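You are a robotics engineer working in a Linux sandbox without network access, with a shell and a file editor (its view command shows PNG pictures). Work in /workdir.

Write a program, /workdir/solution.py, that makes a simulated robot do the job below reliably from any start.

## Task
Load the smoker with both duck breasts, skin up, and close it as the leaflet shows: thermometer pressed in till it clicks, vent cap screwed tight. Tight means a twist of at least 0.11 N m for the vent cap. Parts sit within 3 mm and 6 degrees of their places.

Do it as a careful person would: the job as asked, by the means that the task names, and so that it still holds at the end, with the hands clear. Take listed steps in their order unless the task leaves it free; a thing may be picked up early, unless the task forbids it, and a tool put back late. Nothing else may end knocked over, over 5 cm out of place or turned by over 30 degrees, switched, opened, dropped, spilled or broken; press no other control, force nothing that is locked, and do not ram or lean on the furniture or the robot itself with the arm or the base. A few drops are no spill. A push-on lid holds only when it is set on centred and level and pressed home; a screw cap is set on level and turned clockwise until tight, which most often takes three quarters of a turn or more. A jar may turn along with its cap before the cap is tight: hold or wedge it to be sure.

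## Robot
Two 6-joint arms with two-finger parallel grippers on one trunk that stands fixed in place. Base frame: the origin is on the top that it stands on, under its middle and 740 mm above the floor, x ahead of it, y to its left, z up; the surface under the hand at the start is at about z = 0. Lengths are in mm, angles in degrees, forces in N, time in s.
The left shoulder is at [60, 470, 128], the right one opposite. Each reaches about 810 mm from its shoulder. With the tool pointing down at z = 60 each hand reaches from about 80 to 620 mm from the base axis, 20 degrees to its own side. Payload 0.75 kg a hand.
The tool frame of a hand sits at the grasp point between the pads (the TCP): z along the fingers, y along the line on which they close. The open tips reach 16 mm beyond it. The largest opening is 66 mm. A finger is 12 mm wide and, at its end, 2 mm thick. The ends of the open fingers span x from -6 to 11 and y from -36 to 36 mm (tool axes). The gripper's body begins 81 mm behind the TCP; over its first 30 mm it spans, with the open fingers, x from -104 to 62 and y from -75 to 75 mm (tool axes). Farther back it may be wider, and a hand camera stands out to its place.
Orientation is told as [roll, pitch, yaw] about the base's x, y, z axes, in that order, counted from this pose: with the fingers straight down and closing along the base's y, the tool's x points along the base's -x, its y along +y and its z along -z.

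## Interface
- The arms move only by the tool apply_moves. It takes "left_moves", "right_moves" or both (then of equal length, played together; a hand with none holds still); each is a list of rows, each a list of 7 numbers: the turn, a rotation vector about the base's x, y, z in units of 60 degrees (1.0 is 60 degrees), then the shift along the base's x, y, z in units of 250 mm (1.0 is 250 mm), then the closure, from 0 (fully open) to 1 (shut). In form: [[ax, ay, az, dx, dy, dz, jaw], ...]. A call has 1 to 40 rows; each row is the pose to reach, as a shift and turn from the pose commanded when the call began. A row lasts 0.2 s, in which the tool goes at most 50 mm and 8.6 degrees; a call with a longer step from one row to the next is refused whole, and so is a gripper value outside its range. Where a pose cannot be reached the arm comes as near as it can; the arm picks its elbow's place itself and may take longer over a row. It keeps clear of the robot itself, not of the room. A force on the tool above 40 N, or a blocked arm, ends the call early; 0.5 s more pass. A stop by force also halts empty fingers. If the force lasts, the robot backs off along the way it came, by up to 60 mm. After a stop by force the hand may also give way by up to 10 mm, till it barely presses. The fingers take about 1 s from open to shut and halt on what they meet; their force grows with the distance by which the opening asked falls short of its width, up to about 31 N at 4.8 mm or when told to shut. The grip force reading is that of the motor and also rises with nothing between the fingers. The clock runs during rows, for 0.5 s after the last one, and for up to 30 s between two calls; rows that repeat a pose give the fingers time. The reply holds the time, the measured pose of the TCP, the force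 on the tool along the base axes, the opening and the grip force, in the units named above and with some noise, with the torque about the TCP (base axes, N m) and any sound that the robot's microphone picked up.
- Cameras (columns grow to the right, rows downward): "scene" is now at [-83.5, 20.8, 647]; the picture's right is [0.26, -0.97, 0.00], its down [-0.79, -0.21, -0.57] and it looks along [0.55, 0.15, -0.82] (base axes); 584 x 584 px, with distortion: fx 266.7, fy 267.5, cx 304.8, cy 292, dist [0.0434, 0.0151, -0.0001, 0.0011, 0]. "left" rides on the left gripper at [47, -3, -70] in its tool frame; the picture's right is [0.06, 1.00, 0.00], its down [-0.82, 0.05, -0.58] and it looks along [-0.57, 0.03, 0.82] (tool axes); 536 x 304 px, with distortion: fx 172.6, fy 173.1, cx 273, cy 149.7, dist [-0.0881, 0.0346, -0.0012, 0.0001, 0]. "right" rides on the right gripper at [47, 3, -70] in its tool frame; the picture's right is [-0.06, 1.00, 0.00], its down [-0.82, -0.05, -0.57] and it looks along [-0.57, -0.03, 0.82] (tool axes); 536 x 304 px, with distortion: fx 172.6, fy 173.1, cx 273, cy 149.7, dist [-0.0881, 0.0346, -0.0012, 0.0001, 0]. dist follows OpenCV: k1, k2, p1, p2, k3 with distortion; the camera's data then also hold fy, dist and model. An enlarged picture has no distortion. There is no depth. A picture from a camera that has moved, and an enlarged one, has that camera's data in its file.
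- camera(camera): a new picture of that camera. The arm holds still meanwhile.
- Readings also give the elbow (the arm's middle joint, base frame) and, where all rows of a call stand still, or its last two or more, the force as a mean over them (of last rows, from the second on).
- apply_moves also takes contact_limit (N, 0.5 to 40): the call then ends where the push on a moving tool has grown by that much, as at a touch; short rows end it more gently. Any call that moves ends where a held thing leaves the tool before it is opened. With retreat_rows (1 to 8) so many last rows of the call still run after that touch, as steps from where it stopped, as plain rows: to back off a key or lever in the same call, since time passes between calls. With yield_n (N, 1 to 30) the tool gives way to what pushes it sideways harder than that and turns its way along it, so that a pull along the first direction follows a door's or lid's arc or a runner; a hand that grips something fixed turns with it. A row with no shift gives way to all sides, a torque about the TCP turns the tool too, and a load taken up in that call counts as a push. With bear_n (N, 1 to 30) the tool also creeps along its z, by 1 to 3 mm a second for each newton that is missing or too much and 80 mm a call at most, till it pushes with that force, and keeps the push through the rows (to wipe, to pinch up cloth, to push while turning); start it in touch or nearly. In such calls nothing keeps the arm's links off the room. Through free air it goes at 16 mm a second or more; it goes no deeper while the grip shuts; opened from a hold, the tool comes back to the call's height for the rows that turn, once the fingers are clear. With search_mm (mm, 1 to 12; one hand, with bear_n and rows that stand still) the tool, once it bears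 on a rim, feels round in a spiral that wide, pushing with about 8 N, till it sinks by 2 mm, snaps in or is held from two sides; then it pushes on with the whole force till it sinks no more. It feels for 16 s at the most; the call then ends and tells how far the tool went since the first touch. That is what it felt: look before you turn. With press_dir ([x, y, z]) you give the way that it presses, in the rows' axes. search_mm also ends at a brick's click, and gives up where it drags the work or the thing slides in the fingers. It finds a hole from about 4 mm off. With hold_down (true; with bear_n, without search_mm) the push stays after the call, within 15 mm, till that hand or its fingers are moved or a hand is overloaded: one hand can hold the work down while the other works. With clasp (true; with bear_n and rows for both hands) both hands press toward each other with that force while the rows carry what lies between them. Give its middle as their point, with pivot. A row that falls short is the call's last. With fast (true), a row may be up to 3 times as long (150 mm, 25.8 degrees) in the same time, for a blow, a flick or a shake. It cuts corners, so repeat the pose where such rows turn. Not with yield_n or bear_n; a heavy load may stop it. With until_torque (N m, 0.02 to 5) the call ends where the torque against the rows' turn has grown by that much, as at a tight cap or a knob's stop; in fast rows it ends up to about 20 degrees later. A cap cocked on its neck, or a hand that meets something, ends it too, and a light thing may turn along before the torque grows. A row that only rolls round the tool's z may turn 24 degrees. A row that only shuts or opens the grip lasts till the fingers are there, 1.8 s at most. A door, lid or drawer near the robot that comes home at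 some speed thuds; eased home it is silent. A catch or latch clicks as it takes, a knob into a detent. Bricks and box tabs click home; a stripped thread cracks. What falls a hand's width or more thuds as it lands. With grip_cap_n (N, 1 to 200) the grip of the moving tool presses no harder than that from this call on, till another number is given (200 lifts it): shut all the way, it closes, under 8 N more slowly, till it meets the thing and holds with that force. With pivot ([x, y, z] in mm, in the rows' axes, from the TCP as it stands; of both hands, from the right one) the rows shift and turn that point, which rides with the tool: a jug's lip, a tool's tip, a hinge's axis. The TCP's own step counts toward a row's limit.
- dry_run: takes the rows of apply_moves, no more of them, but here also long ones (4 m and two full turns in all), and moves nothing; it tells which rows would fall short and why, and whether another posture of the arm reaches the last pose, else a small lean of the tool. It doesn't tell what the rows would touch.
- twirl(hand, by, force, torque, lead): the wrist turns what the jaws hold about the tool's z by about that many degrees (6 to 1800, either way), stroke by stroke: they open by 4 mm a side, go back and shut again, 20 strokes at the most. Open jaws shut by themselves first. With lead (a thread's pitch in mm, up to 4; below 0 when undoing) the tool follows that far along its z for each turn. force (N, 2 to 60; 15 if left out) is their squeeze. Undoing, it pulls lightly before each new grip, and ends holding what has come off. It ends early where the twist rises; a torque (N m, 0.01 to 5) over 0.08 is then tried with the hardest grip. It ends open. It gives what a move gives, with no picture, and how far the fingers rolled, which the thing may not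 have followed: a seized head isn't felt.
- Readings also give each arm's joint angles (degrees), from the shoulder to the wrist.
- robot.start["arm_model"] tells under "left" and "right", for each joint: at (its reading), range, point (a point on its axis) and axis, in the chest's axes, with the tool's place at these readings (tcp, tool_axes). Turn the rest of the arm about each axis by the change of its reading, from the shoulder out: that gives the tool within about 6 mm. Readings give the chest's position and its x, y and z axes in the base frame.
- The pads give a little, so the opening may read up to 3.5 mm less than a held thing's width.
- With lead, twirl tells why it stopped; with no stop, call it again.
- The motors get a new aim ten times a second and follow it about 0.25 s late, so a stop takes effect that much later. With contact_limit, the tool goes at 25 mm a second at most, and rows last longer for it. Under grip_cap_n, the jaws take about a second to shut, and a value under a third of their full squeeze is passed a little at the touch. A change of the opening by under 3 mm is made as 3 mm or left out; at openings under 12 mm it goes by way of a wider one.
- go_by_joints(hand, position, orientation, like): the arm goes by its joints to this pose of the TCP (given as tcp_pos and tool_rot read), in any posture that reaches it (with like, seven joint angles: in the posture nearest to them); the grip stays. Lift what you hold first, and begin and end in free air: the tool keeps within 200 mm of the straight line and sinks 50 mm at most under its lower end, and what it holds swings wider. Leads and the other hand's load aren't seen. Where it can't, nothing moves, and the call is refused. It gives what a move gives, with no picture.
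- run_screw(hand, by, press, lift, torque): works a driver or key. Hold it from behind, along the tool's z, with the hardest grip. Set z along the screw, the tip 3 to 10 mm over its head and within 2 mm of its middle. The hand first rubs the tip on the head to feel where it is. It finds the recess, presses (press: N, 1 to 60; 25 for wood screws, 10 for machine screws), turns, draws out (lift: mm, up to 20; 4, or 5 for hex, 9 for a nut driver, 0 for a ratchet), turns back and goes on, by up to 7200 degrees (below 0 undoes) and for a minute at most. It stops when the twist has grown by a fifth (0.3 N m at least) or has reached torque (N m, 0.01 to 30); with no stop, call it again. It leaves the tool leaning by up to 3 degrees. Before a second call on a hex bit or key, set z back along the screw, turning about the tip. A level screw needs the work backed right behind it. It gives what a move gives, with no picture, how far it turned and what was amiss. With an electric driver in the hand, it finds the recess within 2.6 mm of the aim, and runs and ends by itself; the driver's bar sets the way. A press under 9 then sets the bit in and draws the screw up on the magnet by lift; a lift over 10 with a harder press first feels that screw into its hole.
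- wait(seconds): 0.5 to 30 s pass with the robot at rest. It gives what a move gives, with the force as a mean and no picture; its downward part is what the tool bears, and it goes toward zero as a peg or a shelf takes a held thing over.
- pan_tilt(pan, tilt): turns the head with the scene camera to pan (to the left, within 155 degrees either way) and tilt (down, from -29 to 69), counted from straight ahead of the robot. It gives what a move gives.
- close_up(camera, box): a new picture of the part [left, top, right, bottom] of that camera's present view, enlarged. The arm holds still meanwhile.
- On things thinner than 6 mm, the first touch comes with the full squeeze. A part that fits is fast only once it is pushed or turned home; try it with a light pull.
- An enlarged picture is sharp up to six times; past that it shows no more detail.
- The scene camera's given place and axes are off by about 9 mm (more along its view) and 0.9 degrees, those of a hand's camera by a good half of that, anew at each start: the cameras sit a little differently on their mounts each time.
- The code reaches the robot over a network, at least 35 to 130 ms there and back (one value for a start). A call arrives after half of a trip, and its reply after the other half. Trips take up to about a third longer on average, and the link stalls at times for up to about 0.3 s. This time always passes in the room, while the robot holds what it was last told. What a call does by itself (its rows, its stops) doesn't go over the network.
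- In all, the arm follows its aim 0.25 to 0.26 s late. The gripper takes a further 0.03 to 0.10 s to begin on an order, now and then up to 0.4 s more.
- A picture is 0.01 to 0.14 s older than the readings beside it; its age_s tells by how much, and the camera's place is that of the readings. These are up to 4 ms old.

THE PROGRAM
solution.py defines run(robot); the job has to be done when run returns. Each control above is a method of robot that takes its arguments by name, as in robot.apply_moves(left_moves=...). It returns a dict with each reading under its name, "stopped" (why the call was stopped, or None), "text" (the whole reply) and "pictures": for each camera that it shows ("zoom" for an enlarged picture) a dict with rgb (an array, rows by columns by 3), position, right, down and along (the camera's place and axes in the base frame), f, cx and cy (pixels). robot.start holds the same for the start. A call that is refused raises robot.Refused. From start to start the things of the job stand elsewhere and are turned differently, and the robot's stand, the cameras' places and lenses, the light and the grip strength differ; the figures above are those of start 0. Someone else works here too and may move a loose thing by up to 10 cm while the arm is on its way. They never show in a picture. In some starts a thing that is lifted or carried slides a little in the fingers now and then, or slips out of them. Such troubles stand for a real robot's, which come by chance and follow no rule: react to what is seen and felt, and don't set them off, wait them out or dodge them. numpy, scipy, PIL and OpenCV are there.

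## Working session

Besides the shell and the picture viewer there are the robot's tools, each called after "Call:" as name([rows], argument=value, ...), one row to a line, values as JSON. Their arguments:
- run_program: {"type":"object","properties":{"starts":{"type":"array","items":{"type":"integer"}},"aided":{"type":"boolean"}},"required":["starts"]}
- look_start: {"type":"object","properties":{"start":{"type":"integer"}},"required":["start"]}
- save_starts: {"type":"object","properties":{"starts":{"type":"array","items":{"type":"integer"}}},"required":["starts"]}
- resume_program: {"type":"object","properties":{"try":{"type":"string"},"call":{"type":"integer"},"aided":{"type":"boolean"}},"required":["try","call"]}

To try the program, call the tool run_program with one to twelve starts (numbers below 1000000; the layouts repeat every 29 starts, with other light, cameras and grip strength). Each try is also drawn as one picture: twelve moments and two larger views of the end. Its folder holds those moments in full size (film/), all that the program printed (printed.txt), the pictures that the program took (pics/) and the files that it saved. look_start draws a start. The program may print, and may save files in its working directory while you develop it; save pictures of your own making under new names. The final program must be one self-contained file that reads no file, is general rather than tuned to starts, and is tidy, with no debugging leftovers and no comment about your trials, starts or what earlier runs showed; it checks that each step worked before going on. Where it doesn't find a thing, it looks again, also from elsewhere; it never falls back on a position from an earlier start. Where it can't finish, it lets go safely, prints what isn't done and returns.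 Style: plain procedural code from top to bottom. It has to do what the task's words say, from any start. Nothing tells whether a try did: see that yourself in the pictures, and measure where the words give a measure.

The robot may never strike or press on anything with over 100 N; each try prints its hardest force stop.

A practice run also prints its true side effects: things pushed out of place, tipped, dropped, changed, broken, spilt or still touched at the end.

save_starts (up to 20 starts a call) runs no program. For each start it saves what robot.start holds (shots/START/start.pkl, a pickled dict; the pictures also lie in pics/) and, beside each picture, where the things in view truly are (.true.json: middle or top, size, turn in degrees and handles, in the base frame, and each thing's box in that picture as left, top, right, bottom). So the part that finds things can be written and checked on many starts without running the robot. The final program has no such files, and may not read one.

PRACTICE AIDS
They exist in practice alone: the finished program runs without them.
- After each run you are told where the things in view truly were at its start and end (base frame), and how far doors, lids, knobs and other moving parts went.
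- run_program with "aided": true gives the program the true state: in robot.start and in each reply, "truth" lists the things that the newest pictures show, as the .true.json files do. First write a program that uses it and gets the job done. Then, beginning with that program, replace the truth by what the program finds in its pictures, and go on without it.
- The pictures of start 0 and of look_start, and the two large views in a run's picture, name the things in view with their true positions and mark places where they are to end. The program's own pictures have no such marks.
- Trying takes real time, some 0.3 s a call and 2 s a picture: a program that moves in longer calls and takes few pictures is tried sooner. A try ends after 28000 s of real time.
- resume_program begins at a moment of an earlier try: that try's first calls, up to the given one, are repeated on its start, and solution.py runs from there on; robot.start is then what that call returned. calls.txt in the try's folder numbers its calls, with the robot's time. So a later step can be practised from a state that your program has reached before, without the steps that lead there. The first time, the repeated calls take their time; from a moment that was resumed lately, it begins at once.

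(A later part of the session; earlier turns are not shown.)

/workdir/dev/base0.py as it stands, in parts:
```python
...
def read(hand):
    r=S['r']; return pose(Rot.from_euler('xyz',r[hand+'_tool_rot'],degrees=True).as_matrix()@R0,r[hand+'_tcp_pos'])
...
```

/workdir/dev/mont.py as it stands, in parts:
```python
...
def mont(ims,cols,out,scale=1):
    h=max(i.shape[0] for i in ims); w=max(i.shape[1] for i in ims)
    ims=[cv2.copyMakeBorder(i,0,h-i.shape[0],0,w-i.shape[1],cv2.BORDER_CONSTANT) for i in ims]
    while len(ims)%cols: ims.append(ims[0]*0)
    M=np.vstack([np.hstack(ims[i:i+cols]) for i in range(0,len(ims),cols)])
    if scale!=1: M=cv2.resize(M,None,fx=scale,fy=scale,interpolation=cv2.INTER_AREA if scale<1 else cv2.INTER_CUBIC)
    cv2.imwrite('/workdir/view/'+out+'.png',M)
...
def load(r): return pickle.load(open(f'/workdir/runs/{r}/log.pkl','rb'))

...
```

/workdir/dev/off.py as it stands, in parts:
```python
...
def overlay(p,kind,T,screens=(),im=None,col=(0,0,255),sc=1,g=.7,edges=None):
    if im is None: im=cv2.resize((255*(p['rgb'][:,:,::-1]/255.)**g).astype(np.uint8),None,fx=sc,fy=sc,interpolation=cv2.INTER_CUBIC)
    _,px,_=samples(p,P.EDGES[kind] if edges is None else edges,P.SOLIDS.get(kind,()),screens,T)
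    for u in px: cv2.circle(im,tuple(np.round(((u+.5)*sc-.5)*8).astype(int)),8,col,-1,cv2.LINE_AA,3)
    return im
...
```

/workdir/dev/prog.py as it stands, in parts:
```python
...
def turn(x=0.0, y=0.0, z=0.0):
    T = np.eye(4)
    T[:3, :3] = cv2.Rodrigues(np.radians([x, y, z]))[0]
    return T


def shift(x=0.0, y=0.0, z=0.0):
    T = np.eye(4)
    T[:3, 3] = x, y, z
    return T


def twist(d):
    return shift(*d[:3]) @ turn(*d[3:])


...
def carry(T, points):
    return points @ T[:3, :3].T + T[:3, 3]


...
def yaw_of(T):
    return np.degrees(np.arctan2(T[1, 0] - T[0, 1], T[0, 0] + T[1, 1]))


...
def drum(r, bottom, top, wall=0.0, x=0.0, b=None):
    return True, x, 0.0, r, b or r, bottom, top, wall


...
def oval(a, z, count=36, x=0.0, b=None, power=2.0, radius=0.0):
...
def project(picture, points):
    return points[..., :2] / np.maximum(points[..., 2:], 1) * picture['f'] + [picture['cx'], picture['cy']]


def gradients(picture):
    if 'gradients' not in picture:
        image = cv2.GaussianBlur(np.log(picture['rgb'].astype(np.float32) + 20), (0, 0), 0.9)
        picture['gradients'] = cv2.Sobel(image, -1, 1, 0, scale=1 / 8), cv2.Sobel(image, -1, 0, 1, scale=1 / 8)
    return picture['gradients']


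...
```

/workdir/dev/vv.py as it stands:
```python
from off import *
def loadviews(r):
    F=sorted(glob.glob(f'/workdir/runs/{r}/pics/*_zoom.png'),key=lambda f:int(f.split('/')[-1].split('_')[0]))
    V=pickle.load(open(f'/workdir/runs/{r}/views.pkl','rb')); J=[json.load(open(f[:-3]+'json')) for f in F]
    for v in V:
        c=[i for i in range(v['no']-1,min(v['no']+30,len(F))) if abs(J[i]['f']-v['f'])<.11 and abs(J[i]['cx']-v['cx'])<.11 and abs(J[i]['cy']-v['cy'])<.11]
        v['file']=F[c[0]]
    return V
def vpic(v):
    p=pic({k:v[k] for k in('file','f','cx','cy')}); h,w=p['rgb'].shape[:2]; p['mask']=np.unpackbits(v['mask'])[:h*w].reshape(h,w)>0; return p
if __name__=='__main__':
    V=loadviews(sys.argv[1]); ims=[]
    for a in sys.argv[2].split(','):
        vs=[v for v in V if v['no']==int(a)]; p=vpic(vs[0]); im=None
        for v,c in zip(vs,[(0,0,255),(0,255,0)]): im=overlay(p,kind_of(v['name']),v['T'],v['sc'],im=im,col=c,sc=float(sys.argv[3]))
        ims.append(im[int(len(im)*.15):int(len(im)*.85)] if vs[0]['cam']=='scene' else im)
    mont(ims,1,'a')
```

View /workdir/view/a.png

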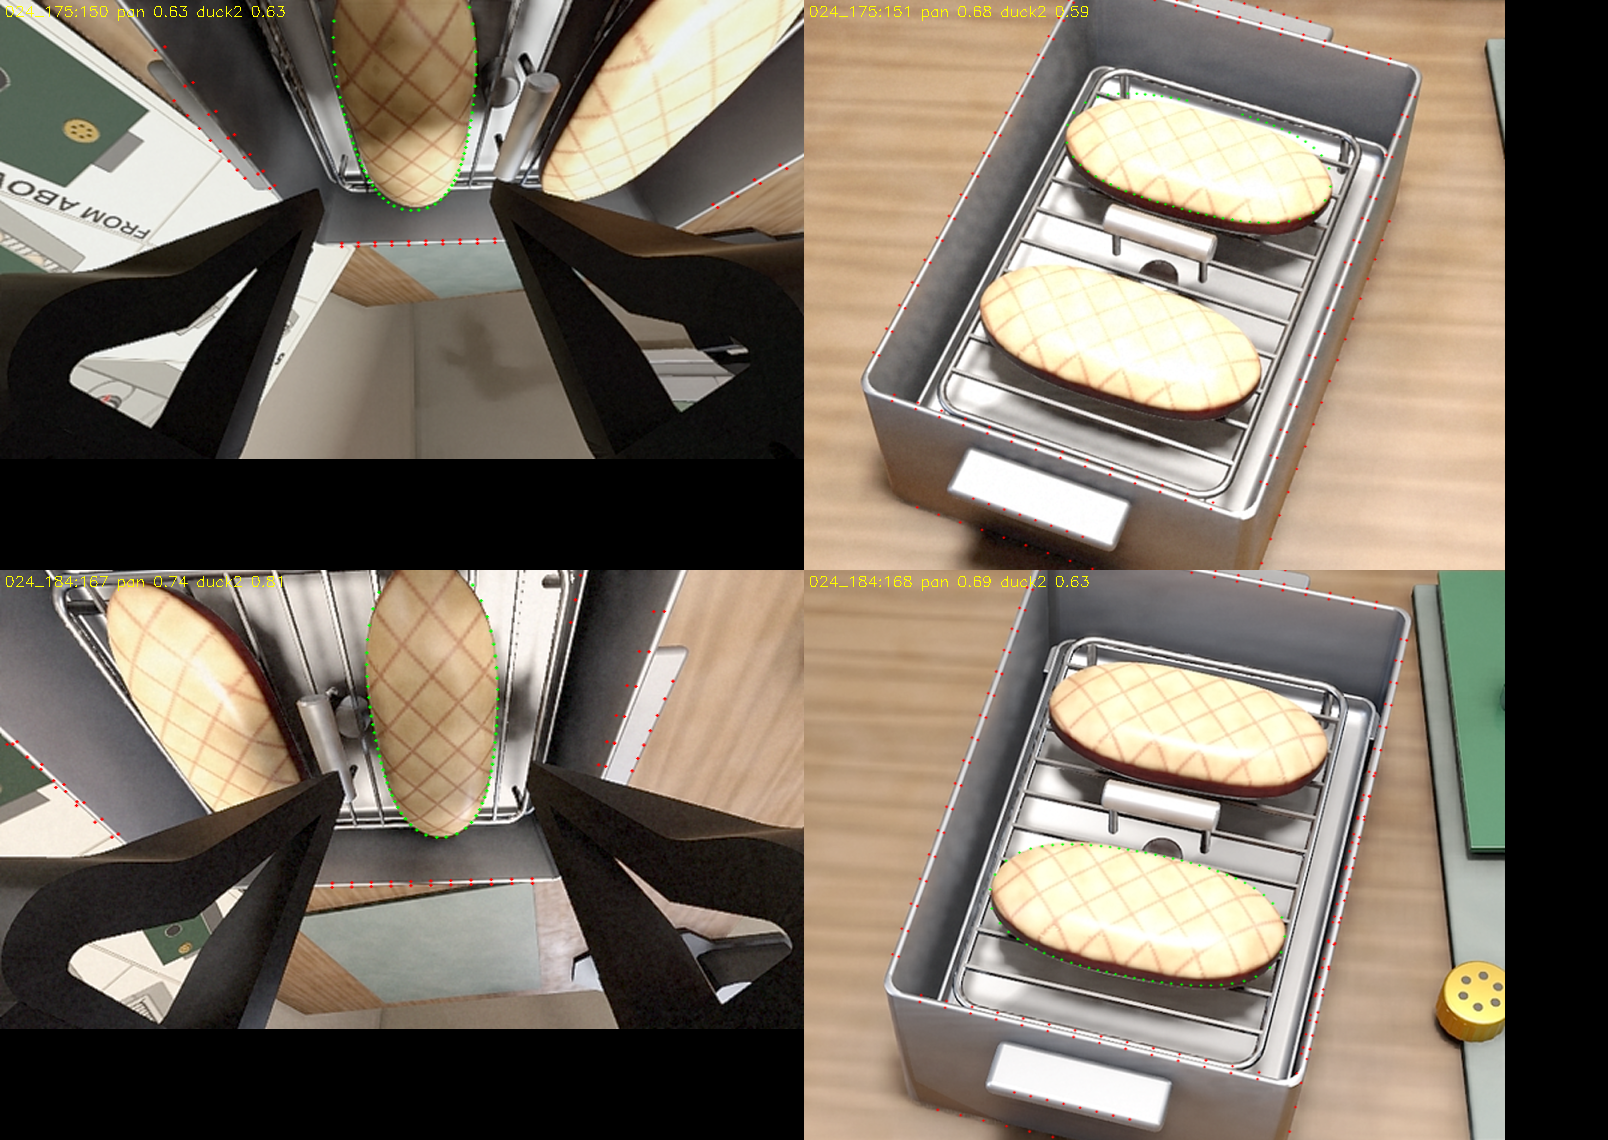

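```bash
cd /workdir/dev; cat > d_duck.py <<'E'
from vv import *
from scipy.optimize import minimize
D=[]
for s in (175,176,184,186,187):
    V=[v for v in loadviews(f'024_start{s}') if v['name'].startswith('duck') and v['q']>.55]
    for v in V[::max(1,len(V)//22)]:
        p=vpic(v); gradients(p); p['rgb']=p['rgb'][:,:,:1]; D.append((p,v))
print(len(D),sum(v['cam']=='scene' for _,v in D))
_o=P.outline; K=[1.,0]
def outl(edges,eye):
    k,z0=K; S=np.array([1,1,1/k]); e=edges.copy(); e[:,:3]*=S
    pts,al=_o(e,eye*S); return pts/S,al
P.outline=outl
def model(x):
    a,b,pw,z,r,k,zb,db=x; K[0]=k
    return np.vstack([oval(a-r,z,64,b=b-r,power=pw,radius=r),oval(a-db,zb,64,b=b-db,power=pw)])
def score(x,both=True):
    if x[4]>x[0]-1: return 0
    E=model(x); E=E if both else E[:64]; out=[]
    for p,v in D:
        root=np.diag([2,2,2,1.,1,1]); ch,_,sup=_f([(p,E)],v['T'],root,P.SOLIDS['duck'],v['sc'],((False,2),(False,1.2),(False,.8)))
        out.append((sup.sum()-.3*ch@ch)/(len(sup)+5))
    return np.mean(out)
_f=P.fit
if __name__=='__main__':
    x=np.array([27.5,61,2.3,12,10,1,14,.3]); print('old',score(x,False))
    for r,k in ((10,1),(13,1),(18,.72),(25,.52)):
        print(r,k,[round(score([27.5,61,2.3,13,r,k,13,0],False),3)],[round(score([27.5,61,2.3,13,r,k,zb,.3]),3) for zb in (10,12,14,16,18)],flush=True)
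E
time python d_duck.py
```

```text
138 63
old 0.6151341953947513
10 1 [np.float64(0.612)] [np.float64(0.532), np.float64(0.48), np.float64(0.483), np.float64(0.543), np.float64(0.517)]
13 1 [np.float64(0.565)] [np.float64(0.485), np.float64(0.453), np.float64(0.437), np.float64(0.495), np.float64(0.517)]
18 0.72 [np.float64(0.639)] [np.float64(0.528), np.float64(0.474), np.float64(0.478), np.float64(0.531), np.float64(0.549)]
25 0.52 [np.float64(0.586)] [np.float64(0.511), np.float64(0.462), np.float64(0.464), np.float64(0.515), np.float64(0.527)]
real	0m44.933s
user	0m43.229s
sys	0m1.234s
```

```bash
cd /workdir/dev; cat > d_duck2.py <<'E'
from d_duck import *
D[:]=D[::2]
x=np.array([27.5,61,2.3,13,16,.75,17.5,1.]); st=np.array([.5,1,.15,1,3,.1,1,.8]); best=score(x)
for it in range(9):
    for i in range(8):
        for s in (1,-1):
            y=x.copy(); y[i]+=s*st[i]; v=score(y)
            if v>best: x,best=y,v; break
        else: st[i]*=.6
    print(it,np.round(x,2).tolist(),round(best,3),flush=True)
E
time python d_duck2.py
```

```text
138 63
0 [27.5, 61.0, 2.45, 13.0, 13.0, 0.75, 17.5, 1.0] 0.579
1 [27.5, 60.4, 2.45, 13.0, 13.0, 0.75, 17.5, 1.0] 0.583
2 [27.5, 60.4, 2.45, 13.0, 13.0, 0.79, 17.5, 1.0] 0.583
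3 [27.39, 60.04, 2.5, 13.0, 13.0, 0.79, 17.5, 1.0] 0.591
4 [27.39, 60.04, 2.5, 13.0, 13.0, 0.79, 17.5, 1.0] 0.591
5 [27.39, 59.82, 2.54, 13.0, 13.0, 0.79, 17.5, 1.0] 0.595
6 [27.39, 59.61, 2.57, 13.05, 13.23, 0.79, 17.5, 0.96] 0.599
7 [27.42, 59.61, 2.57, 13.09, 13.23, 0.79, 17.5, 0.96] 0.599
8 [27.42, 59.61, 2.57, 13.09, 13.23, 0.79, 17.5, 0.96] 0.599
real	1m39.851s
user	1m38.975s
sys	0m0.840s
```

```bash
cd /workdir/dev; cat > d_duck3.py <<'E'
from d_duck import *
A=list(D); D[:]=A[1::2]
x=np.array([27.42, 59.61, 2.57, 13.09, 10.4, 1, 17.5, 0.96]); st=np.array([.3,.5,.1,.7,1.5,0,.6,.5]); best=score(x); print(best,score([27.42, 59.61, 2.57, 13.09, 13.23, 0.79, 17.5, 0.96]))
for it in range(6):
    for i in (0,1,2,3,4,6,7):
        for s in (1,-1):
            y=x.copy(); y[i]+=s*st[i]; v=score(y)
            if v>best: x,best=y,v; break
        else: st[i]*=.6
print(np.round(x,2).tolist(),round(best,3),flush=True)
E=model(x); ims=[]
for r,no in(('175',150),('175',151),('184',167),('184',168),('187',112),('187',109)):
    v=[v for v in loadviews('024_start'+r) if v['no']==no and v['name'].startswith('duck')][0]; p=vpic(v); root=np.diag([3,3,2,1.,1,2])
    ch,_,sup=P.fit([(p,E)],v['T'],root,P.SOLIDS['duck'],v['sc']); print(r,no,root@ch,sup.mean())
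    im=overlay(p,'duck',v['T']@twist(root@ch),v['sc'],edges=E,sc=1.2,col=(255,0,0)); ims.append(im[(len(im)-364)//2:][:364,:640].copy())
mont(ims,2,'a')
E
time python d_duck3.py
```

```text
138 63
0.601466741493923 0.6172324654830065
[27.3, 57.93, 2.77, 12.39, 9.86, 1.0, 16.98, 0.96] 0.634Traceback (most recent call last):
  File "/workdir/dev/d_duck3.py", line 14, in <module>
    ch,_,sup=P.fit([(p,E)],v['T'],root,P.SOLIDS['duck'],v['sc']); print(r,no,root@ch,sup.mean())
             ~~~~~^^^^^^^^^^^^^^^^^^^^^^^^^^^^^^^^^^^^^^^^^^^^^^
  File "/workdir/dev/prog.py", line 517, in fit
    trials = [np.zeros(6)] + (guesses(*data, blur, total) if wide else [])
                              ~~~~~~~^^^^^^^^^^^^^^^^^^^^
  File "/workdir/dev/prog.py", line 451, in guesses
    random, rows = state['random'], np.arange(count)
                   ~~~~~^^^^^^^^^^
KeyError: 'random'

real	1m12.156s
user	1m11.119s
sys	0m0.980s
```

View /workdir/view/a.png

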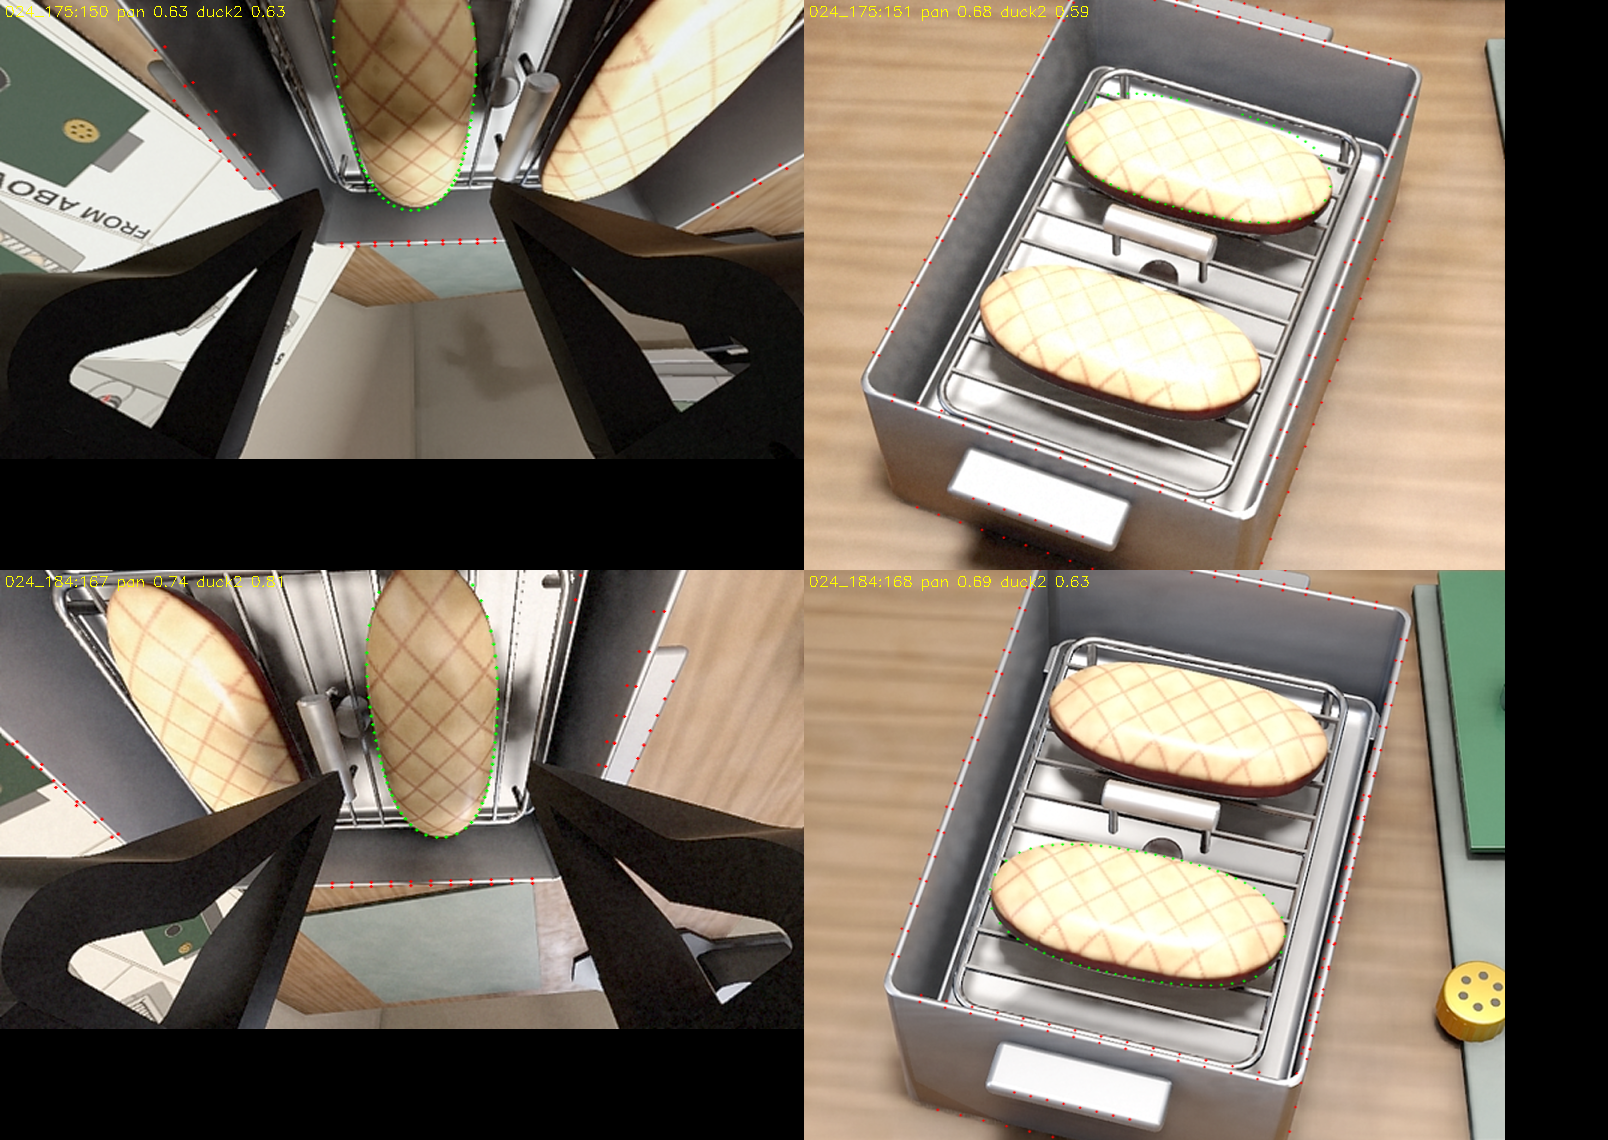

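```bash
cd /workdir/dev; cat > d_duck4.py <<'E'
from vv import *
ims=[]
for s in (175,176,184,186,187):
    V=[v for v in loadviews(f'024_start{s}') if v['name'].startswith('duck') and v['ok']]
    def steep(v): e=inv(v['T'])[:3,3]; return -e[2]/norm(e)
    for v in [[v for v in V if v['cam']!='scene' and v['name']=='duck1'][0]]+sorted([v for v in V if v['cam']=='scene'],key=steep)[:1]:
        p=vpic(v); g=np.stack(np.meshgrid(np.arange(-36,36,.25),np.arange(-70,70,.25)),-1)
        px=project(p,carry(v['T'],np.dstack([g,np.full(g.shape[:2],15)]))).astype(np.float32)
        im=cv2.remap(p['rgb'][:,:,::-1].copy(),px,None,cv2.INTER_CUBIC)
        for q in oval(27.5,0,48,b=61,power=2.3): cv2.circle(im,(int((q[0]+36)*4),int((q[1]+70)*4)),1,(255,0,0),-1)
        cv2.putText(im,f"{s} {v['cam']} {f1}" if 0 else f"{s} {v['cam']} {np.round(inv(v['T'])[:3,3]).astype(int)}",(2,12),0,.45,(0,0,255),1); ims.append(im)
mont(ims,5,'a')
E
python d_duck4.py
```

```text
(no output)
```

View /workdir/view/a.png

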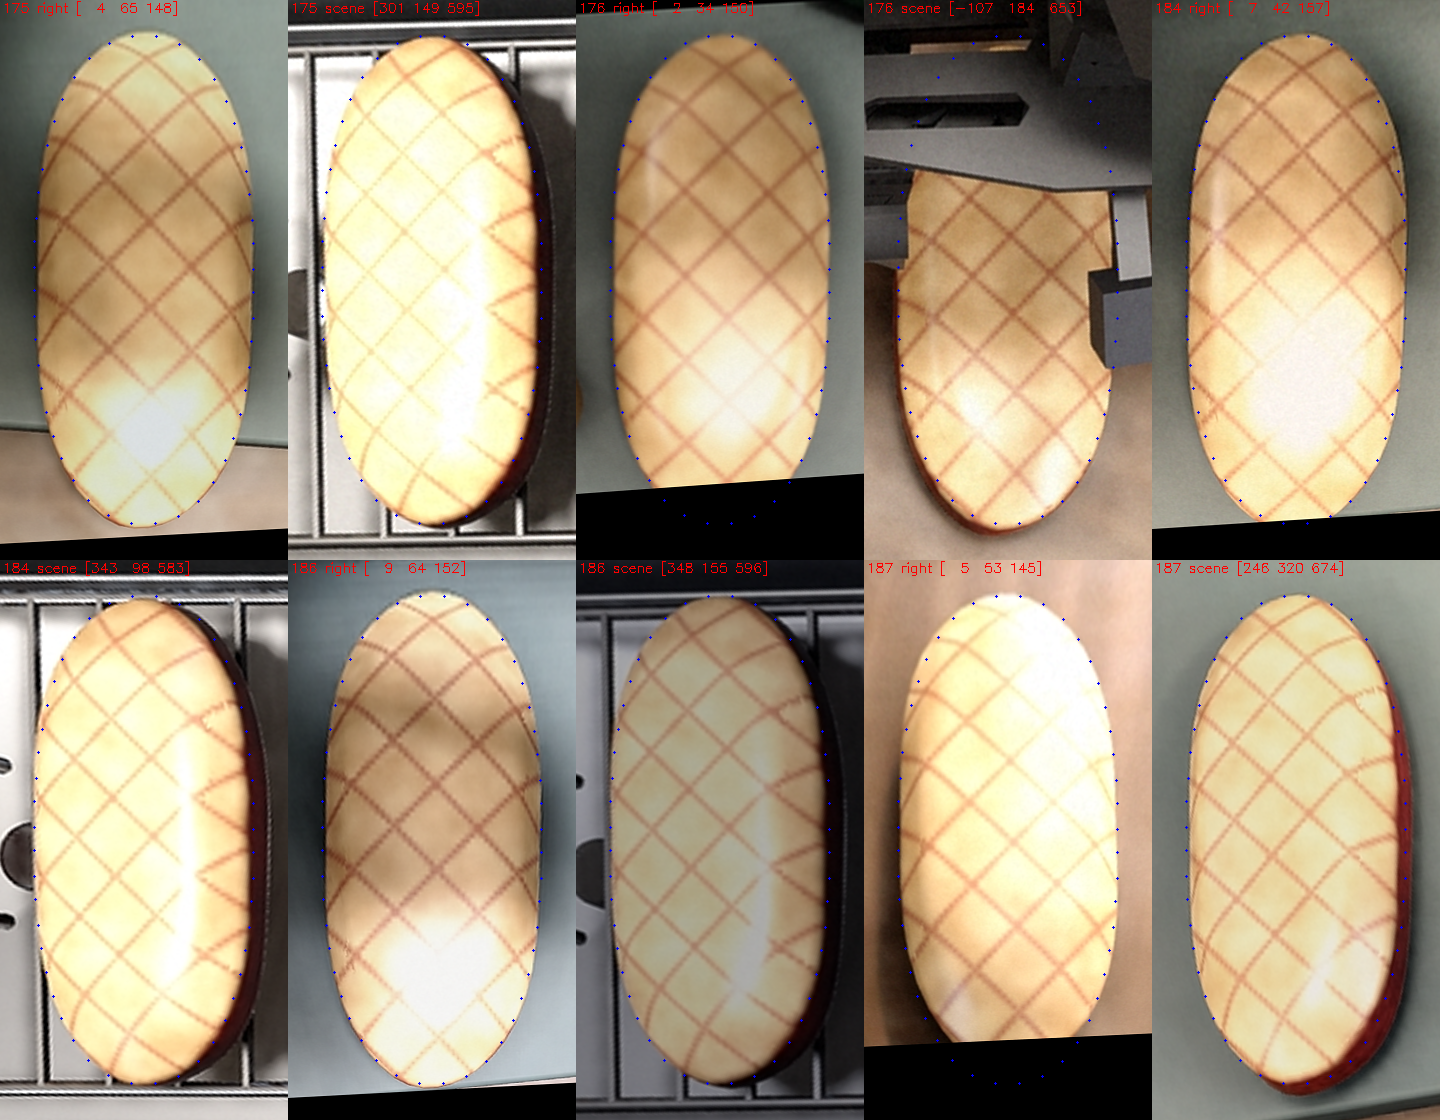

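```bash
cd /workdir/dev; cat > d_duck3.py <<'E'
from d_duck import *
import d_duck
state['random']=np.random.default_rng(0)
def model(x):
    a,b,pw,z,r,a2,b2,z2=x
    return np.vstack([oval(a-r,z,72,b=b-r,power=pw,radius=r),oval(a2,z2,48,b=b2,power=2.35)])
d_duck.model=model
P.SOLIDS['duck']=[drum(26.5,9,15,b=60),drum(15,15,26,b=42),drum(18,0,9,b=46)]
A=list(D); D[:]=A[1::2]
x=np.array([27,61.3,2.35,16,2,25,58,6]); st=np.array([.3,.5,.1,.8,1.9,1,1.5,1.5]); best=score(x); print(best)
for it in range(6):
    for i in range(8):
        for s in (1,-1):
            y=x.copy(); y[i]+=s*st[i]; v=score(y)
            if v>best: x,best=y,v; break
        else: st[i]*=.6
print(np.round(x,2).tolist(),round(best,3),flush=True)
E=model(x); ims=[]
for r,no in(('175',150),('175',151),('184',167),('184',168),('187',112),('187',109)):
    v=[v for v in loadviews('024_start'+r) if v['no']==no and v['name'].startswith('duck')][0]; p=vpic(v); root=np.diag([3,3,2,1.,1,2])
    ch,_,sup=P.fit([(p,E)],v['T'],root,P.SOLIDS['duck'],v['sc']); print(r,no,root@ch,sup.mean())
    im=overlay(p,'duck',v['T']@twist(root@ch),v['sc'],edges=E,sc=1.2,col=(255,0,0)); ims.append(im[(len(im)-364)//2:][:364,:640].copy())
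mont(ims,2,'a')
E
time python d_duck3.py
```

```text
138 63
0.5288950427637642
[27.54, 60.8, 2.49, 14.24, 7.7, 24.02, 54.1, 5.46] 0.643
175 150 [-0.1  2.1 -1.7  0.4 -0.1  1.5] 0.7547348277410348
175 151 [ 1.3  0.4 -1.2 -0.  -0.6 -0.3] 0.5927522336828525
184 167 [-0.1 -0.9 -2.6  0.3 -0.  -0. ] 0.8393925791250494
184 168 [ 1.3  1.2  0.4 -0.1  0.9 -0.6] 0.6664857531859371
187 112 [-0.1  2.7 -1.5  0.6  0.  -0.5] 0.5215282588312716
187 109 [ 1.1 -1.2 -0.2  0.   0.1  0.2] 0.7238036872010549
real	1m14.600s
user	1m13.478s
sys	0m1.071s
```

View /workdir/view/a.png

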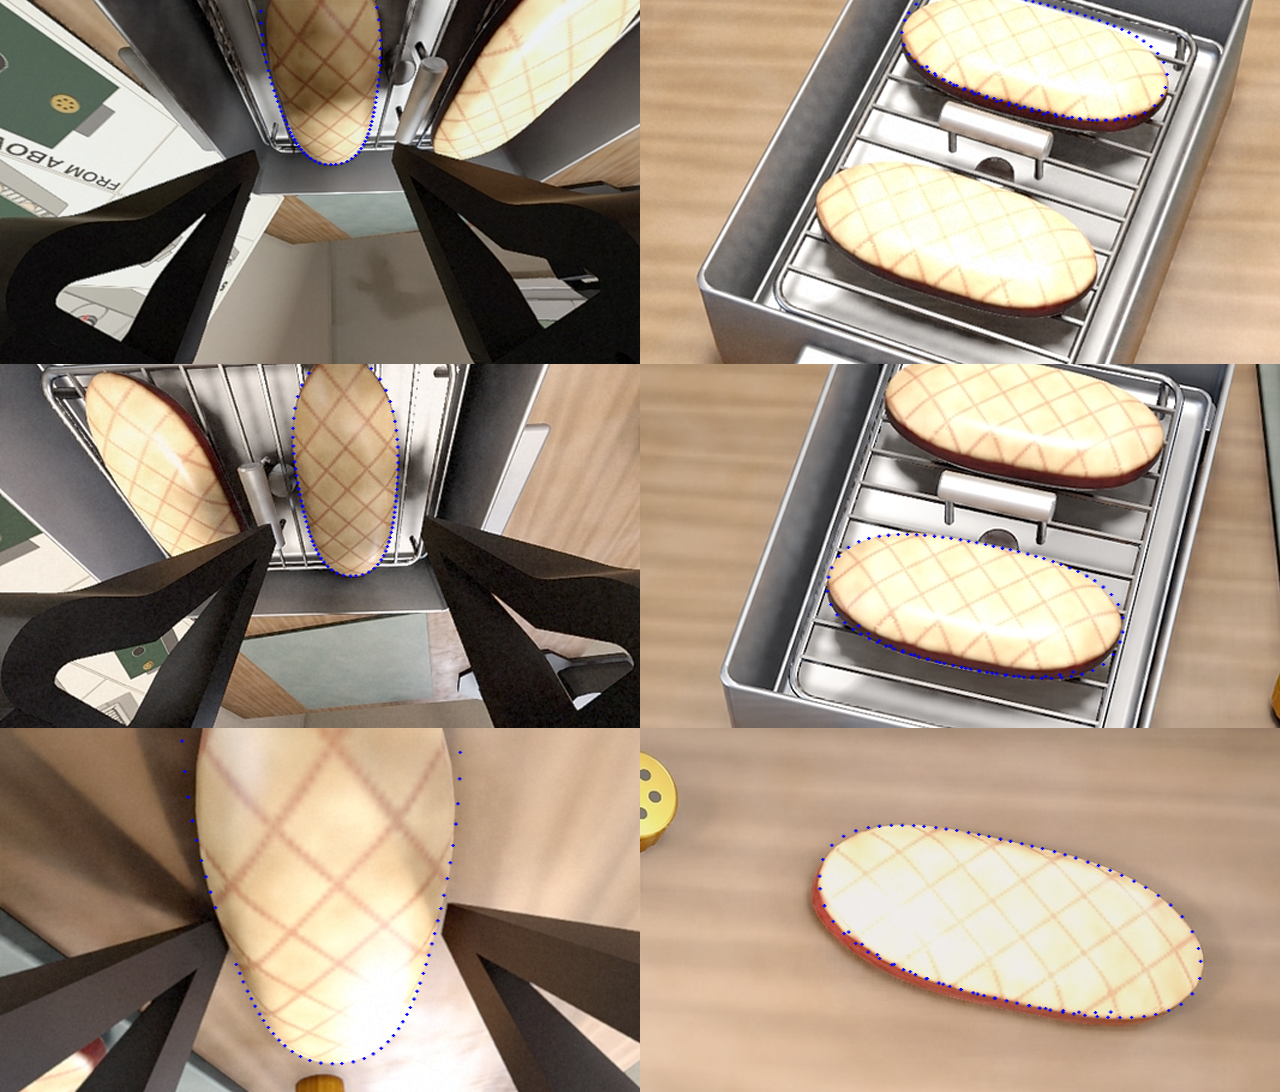

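```bash
cd /workdir/dev; cat > d_duck3.py <<'E'
from vv import *
state['random']=np.random.default_rng(0)
E=np.vstack([oval(17.5,12.6,64,b=50.6,power=2.45,radius=9.8),oval(26.6,16.4,56,b=60,power=2.35)]); ims=[]
S=[drum(25,0,16,b=58),drum(15,16,26,b=45)]
for r,no in(('175',150),('175',151),('184',167),('184',168),('187',112),('187',109)):
    v=[v for v in loadviews('024_start'+r) if v['no']==no and v['name'].startswith('duck')][0]; p=vpic(v); root=np.diag([3,3,1.5,1.,1,2])
    ch,_,sup=P.fit([(p,E)],v['T'],root,S,v['sc']); print(r,no,root@ch,sup.mean())
    im=overlay(p,'duck',v['T']@twist(root@ch),v['sc'],edges=E,sc=1.2,col=(255,0,0)); ims.append(im[max(0,(len(im)-364)//2-(no==151)*90):][:364,:640].copy())
mont(ims,2,'a')
E
time python d_duck3.py
```

```text
175 150 [0.  1.3 0.  0.5 0.  0.9] 0.65905974615303
175 151 [ 5.2  1.4 -0.7 -0.6  0.9 -0.4] 0.5058142010134815
184 167 [ 0.   0.1 -0.2  0.  -0.   0.1] 0.7819133285104911
184 168 [ 0.2  0.5  0.3  0.1  1.2 -0.7] 0.6978248431021202
187 112 [-0.   1.4  0.1  0.4  0.1 -0.6] 0.45570600563362407
187 109 [ 0.3 -0.1  0.1  0.1  0.3 -0. ] 0.5800082042732247
real	0m1.095s
user	0m0.931s
sys	0m0.160s
```

View /workdir/view/a.png

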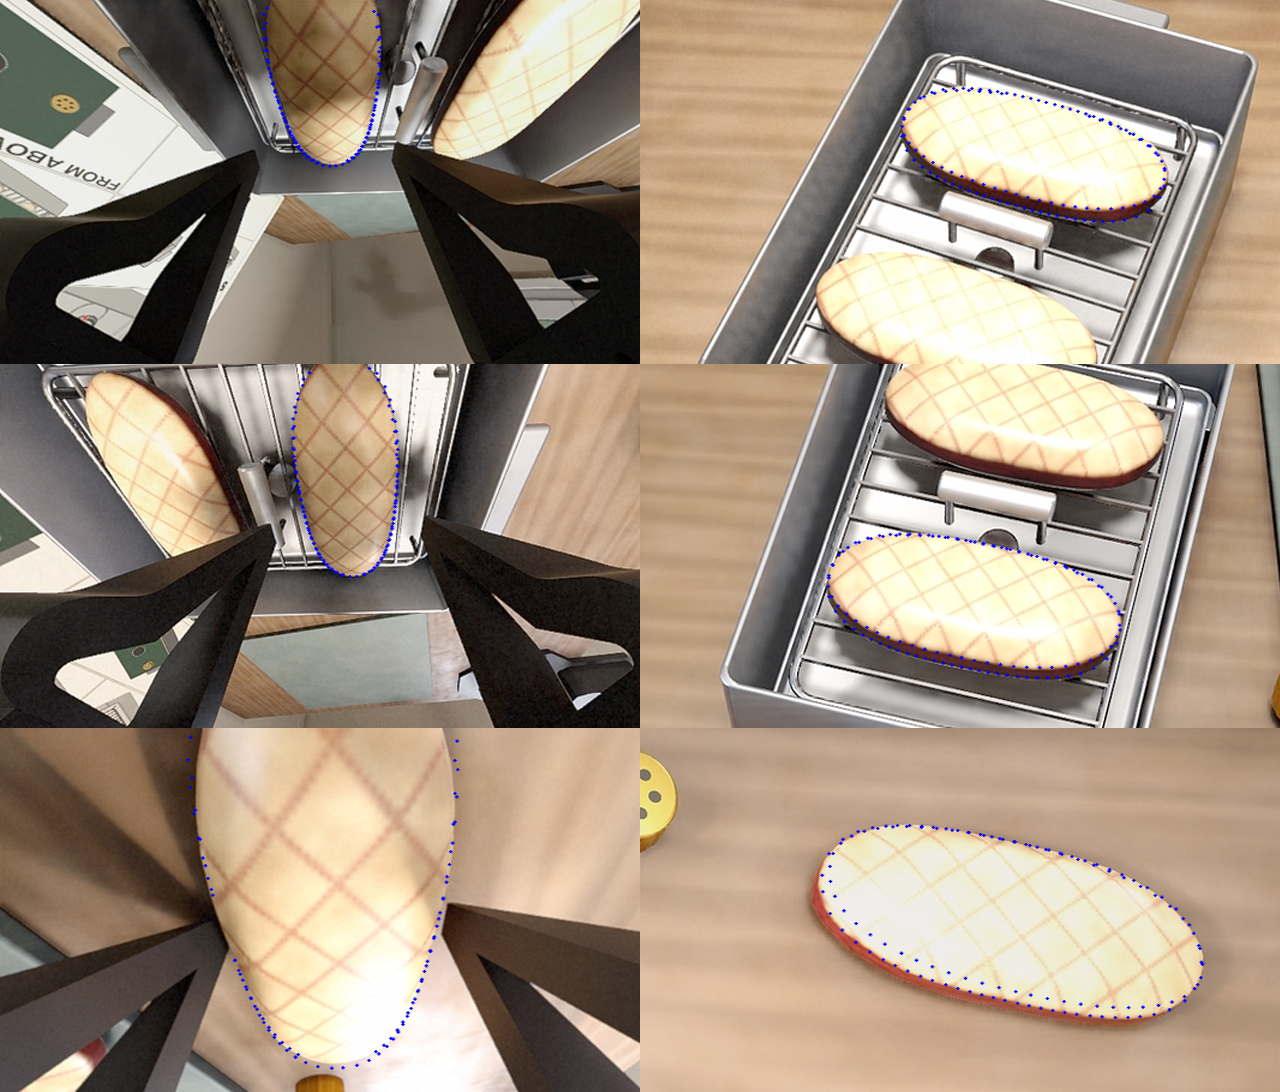

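```bash
cd /workdir; python - <<'E'
import json,collections
C=collections.Counter()
for k in range(29):
    for x in json.load(open(f'/workdir/shots/{k}/pics/000_scene.true.json'))['things']:
        if x['name']=='duck breast': C[(tuple(x['size']),x['tilt'])]+=1
print(C)
print([x for x in json.load(open(f'/workdir/shots/13/pics/000_scene.true.json'))['things'] if x['name']=='duck breast'])
E
cd dev; cat > d_duck4.py <<'E'
from vv import *
ims=[]
for s,no,nm in ((187,21,'duck1'),(187,22,'duck2'),(181,106,'duck1'),(181,107,'duck2'),(175,21,'duck1')):
    V=[v for v in loadviews(f'024_start{s}') if v['name']==nm and v['cam']=='scene']
    v=V[0]; p=vpic(v); g=np.stack(np.meshgrid(np.arange(-36,36,.25),np.arange(-70,70,.25)),-1)
    W=v['W']; L=shift(*W[:3,3])@turn(z=yaw_of(W)); T=v['T']@inv(W)@L
    px=project(p,carry(T,np.dstack([g,np.full(g.shape[:2],15)]))).astype(np.float32)
    im=cv2.remap(p['rgb'][:,:,::-1].copy(),px,None,cv2.INTER_CUBIC)
    for q in oval(27.5,0,48,b=61,power=2.3): cv2.circle(im,(int((q[0]+36)*4),int((q[1]+70)*4)),1,(255,0,0),-1)
    cv2.putText(im,f"{s} {nm} {np.round(inv(T)[:3,3]).astype(int)} z{W[2,3]:.0f}",(2,12),0,.45,(0,0,255),1); ims.append(im)
mont(ims,5,'a')
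E
python d_duck4.py
```

```text
Counter({((55.0, 122.0, 26.0), 0): 54, ((55.0, 122.0, 26.0), 8): 2, ((55.0, 122.0, 26.0), 6): 1, ((55.0, 122.0, 26.0), 18): 1})
[{'name': 'duck breast', 'centre': [280.0, -265.0, 22.0], 'size': [55.0, 122.0, 26.0], 'yaw': -85.0, 'tilt': 0, 'foot_top_z': [9.0, 35.0], 'box': [411, 317, 441, 364]}, {'name': 'duck breast', 'centre': [137.0, -271.0, 13.0], 'size': [55.0, 122.0, 26.0], 'yaw': 168.0, 'tilt': 0, 'foot_top_z': [0.0, 26.0], 'box': [411, 386, 474, 419]}]
```

View /workdir/view/a.png

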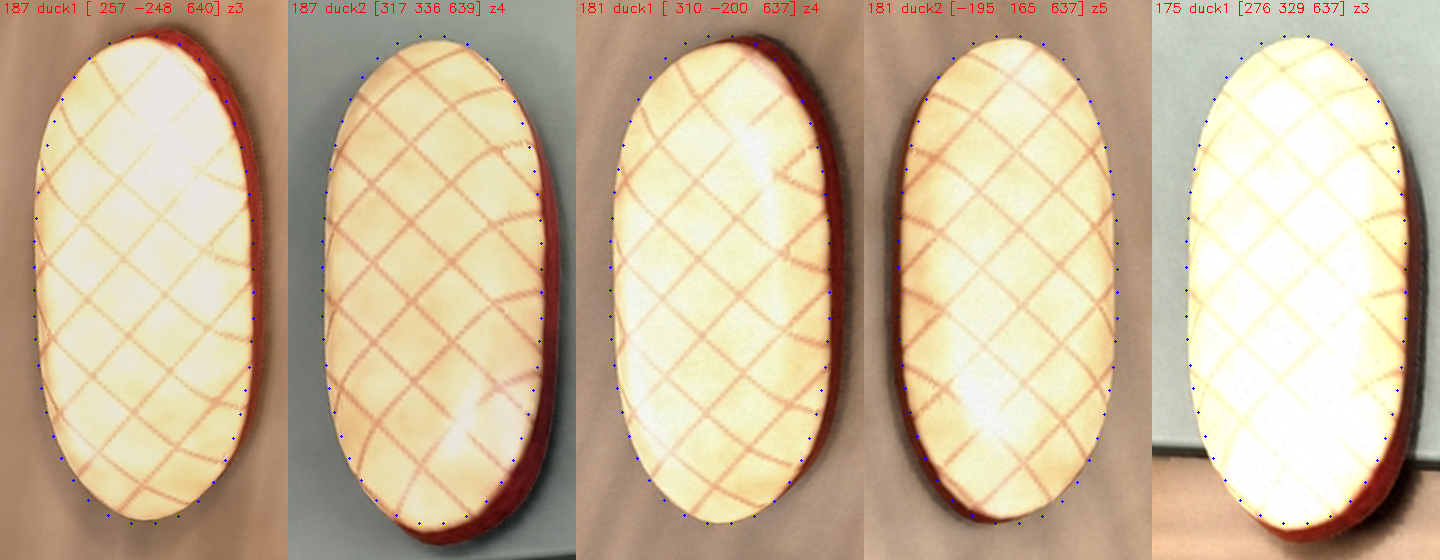

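```bash
cd /workdir/dev; cat > d_duck5.py <<'E'
from vv import *
import re
state['random']=np.random.default_rng(0)
for zb,a,b,pw,h in ((12,27,61,2.35,8.4),(12,27,60.5,2.45,8.4),(12,26.7,60.7,2.4,8),(12,27.2,60.5,2.4,8)):
  E=np.vstack([oval(a,zb,72,b=b,power=pw),oval(a,zb-h,48,b=b,power=pw)]); S=[drum(a,zb-h-1,zb,b=b),drum(18,zb,24,b=45)]; rows=[]; qs=[]
  for s in (175,176,184,186):
    V=loadviews(f'024_start{s}'); L=open(f'../runs/024_start{s}/log.txt').read()
    TR=[np.array(m,float) for m in re.findall(r'TRUE duck. (\S+) (\S+) ',L)[-2:]]
    for part in re.findall(r'PUT duck. pan True.*?SEATED duck. \w+ True',L,re.S):
        for no in sorted(set(map(int,re.findall(r'see#(\d+)',part)))):
            vs=[v for v in V if v['no']==no]; pv=[v for v in vs if v['name']=='pan'][-1]; p=vpic(pv)
            dv=[v for v in vs if v['name']!='pan'][-1]; rel=inv(pv['T'])@dv['T']; t=min(TR,key=lambda t:norm(t-rel[:2,3]))
            T=pv['T']@shift(*t,62)@turn(z=yaw_of(rel)); root=np.diag([3,3,.05 if pv['cam']=='scene' else 3,.05,.05,2])
            ch,_,sup=P.fit([(p,E)],T,root,S,dv['sc']); d=(inv(pv['T'])@T@twist(root@ch))[:3,3]-np.r_[t,62]; e=(inv(pv['T']))[:3,3]-np.r_[t,74]; u=e[:2]/e[2]
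            rows.append((pv['cam'],d,u)); qs.append(sup.mean())
            if a==27 and b==61: print(s,no,pv['cam'][0],d,'view',np.round(u,2).tolist(),'dz %.1f'%(-d[:2]@u/(u@u)),'q%.2f'%sup.mean())
  print((zb,a,b,pw,h),'q',np.mean(qs[::2]).round(3),np.mean(qs[1::2]).round(3),'dz',np.mean([-d[:2]@u/(u@u) for c,d,u in rows if c=='scene']).round(2),'hand dz',np.mean([d[2] for c,d,u in rows if c!='scene']).round(2))
E
python d_duck5.py
```

```text
175 135 r [-0.2 -0.8  1.8] view [-0.05, -0.51] dz -1.5 q0.67
175 136 s [ 0.1 -1.   0. ] view [-0.6, -0.25] dz -0.4 q0.51
175 150 r [ 1.3 -1.6  2.4] view [-0.01, -0.78] dz -2.0 q0.64
175 151 s [ 1.3 -1.1  0. ] view [-0.77, -0.25] dz 1.1 q0.54
176 462 l [ 0.8 -2.1  3.9] view [0.06, -0.3] dz -7.1 q0.68
176 463 s [-0.2  2.1  0. ] view [0.21, -0.79] dz 2.5 q0.71
176 482 l [-0.5 -1.1  2.8] view [0.05, -0.46] dz -2.2 q0.70
176 483 s [-0.  1.  0.] view [0.03, -0.79] dz 1.3 q0.71
184 146 r [-0.  -0.1  2.2] view [0.03, 0.01] dz 1.0 q0.55
184 147 s [1.4 0.8 0. ] view [-0.82, -0.14] dz 1.8 q0.61
184 167 r [-2.9  0.1  1.4] view [-0.08, -0.43] dz -0.9 q0.71
184 168 s [0.3 1.2 0. ] view [-0.65, -0.14] dz 0.8 q0.53
186 134 r [-0.2 -1.4  2.4] view [-0.1, -0.61] dz -2.3 q0.78
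186 135 s [0.2 1.  0. ] view [-0.66, -0.27] dz 0.8 q0.51
186 159 r [-0.6 -0.4  1.6] view [0.1, 0.17] dz 3.4 q0.59
186 160 s [ 1.3  0.4 -0. ] view [-0.83, -0.27] dz 1.6 q0.57
(12, 27, 61, 2.35, 8.4) q 0.666 0.585 dz 1.19 hand dz 2.3
(12, 27, 60.5, 2.45, 8.4) q 0.674 0.594 dz 1.36 hand dz 2.09
(12, 26.7, 60.7, 2.4, 8) q 0.652 0.568 dz 0.87 hand dz 2.97
(12, 27.2, 60.5, 2.4, 8) q 0.678 0.613 dz 1.35 hand dz 2.0
```

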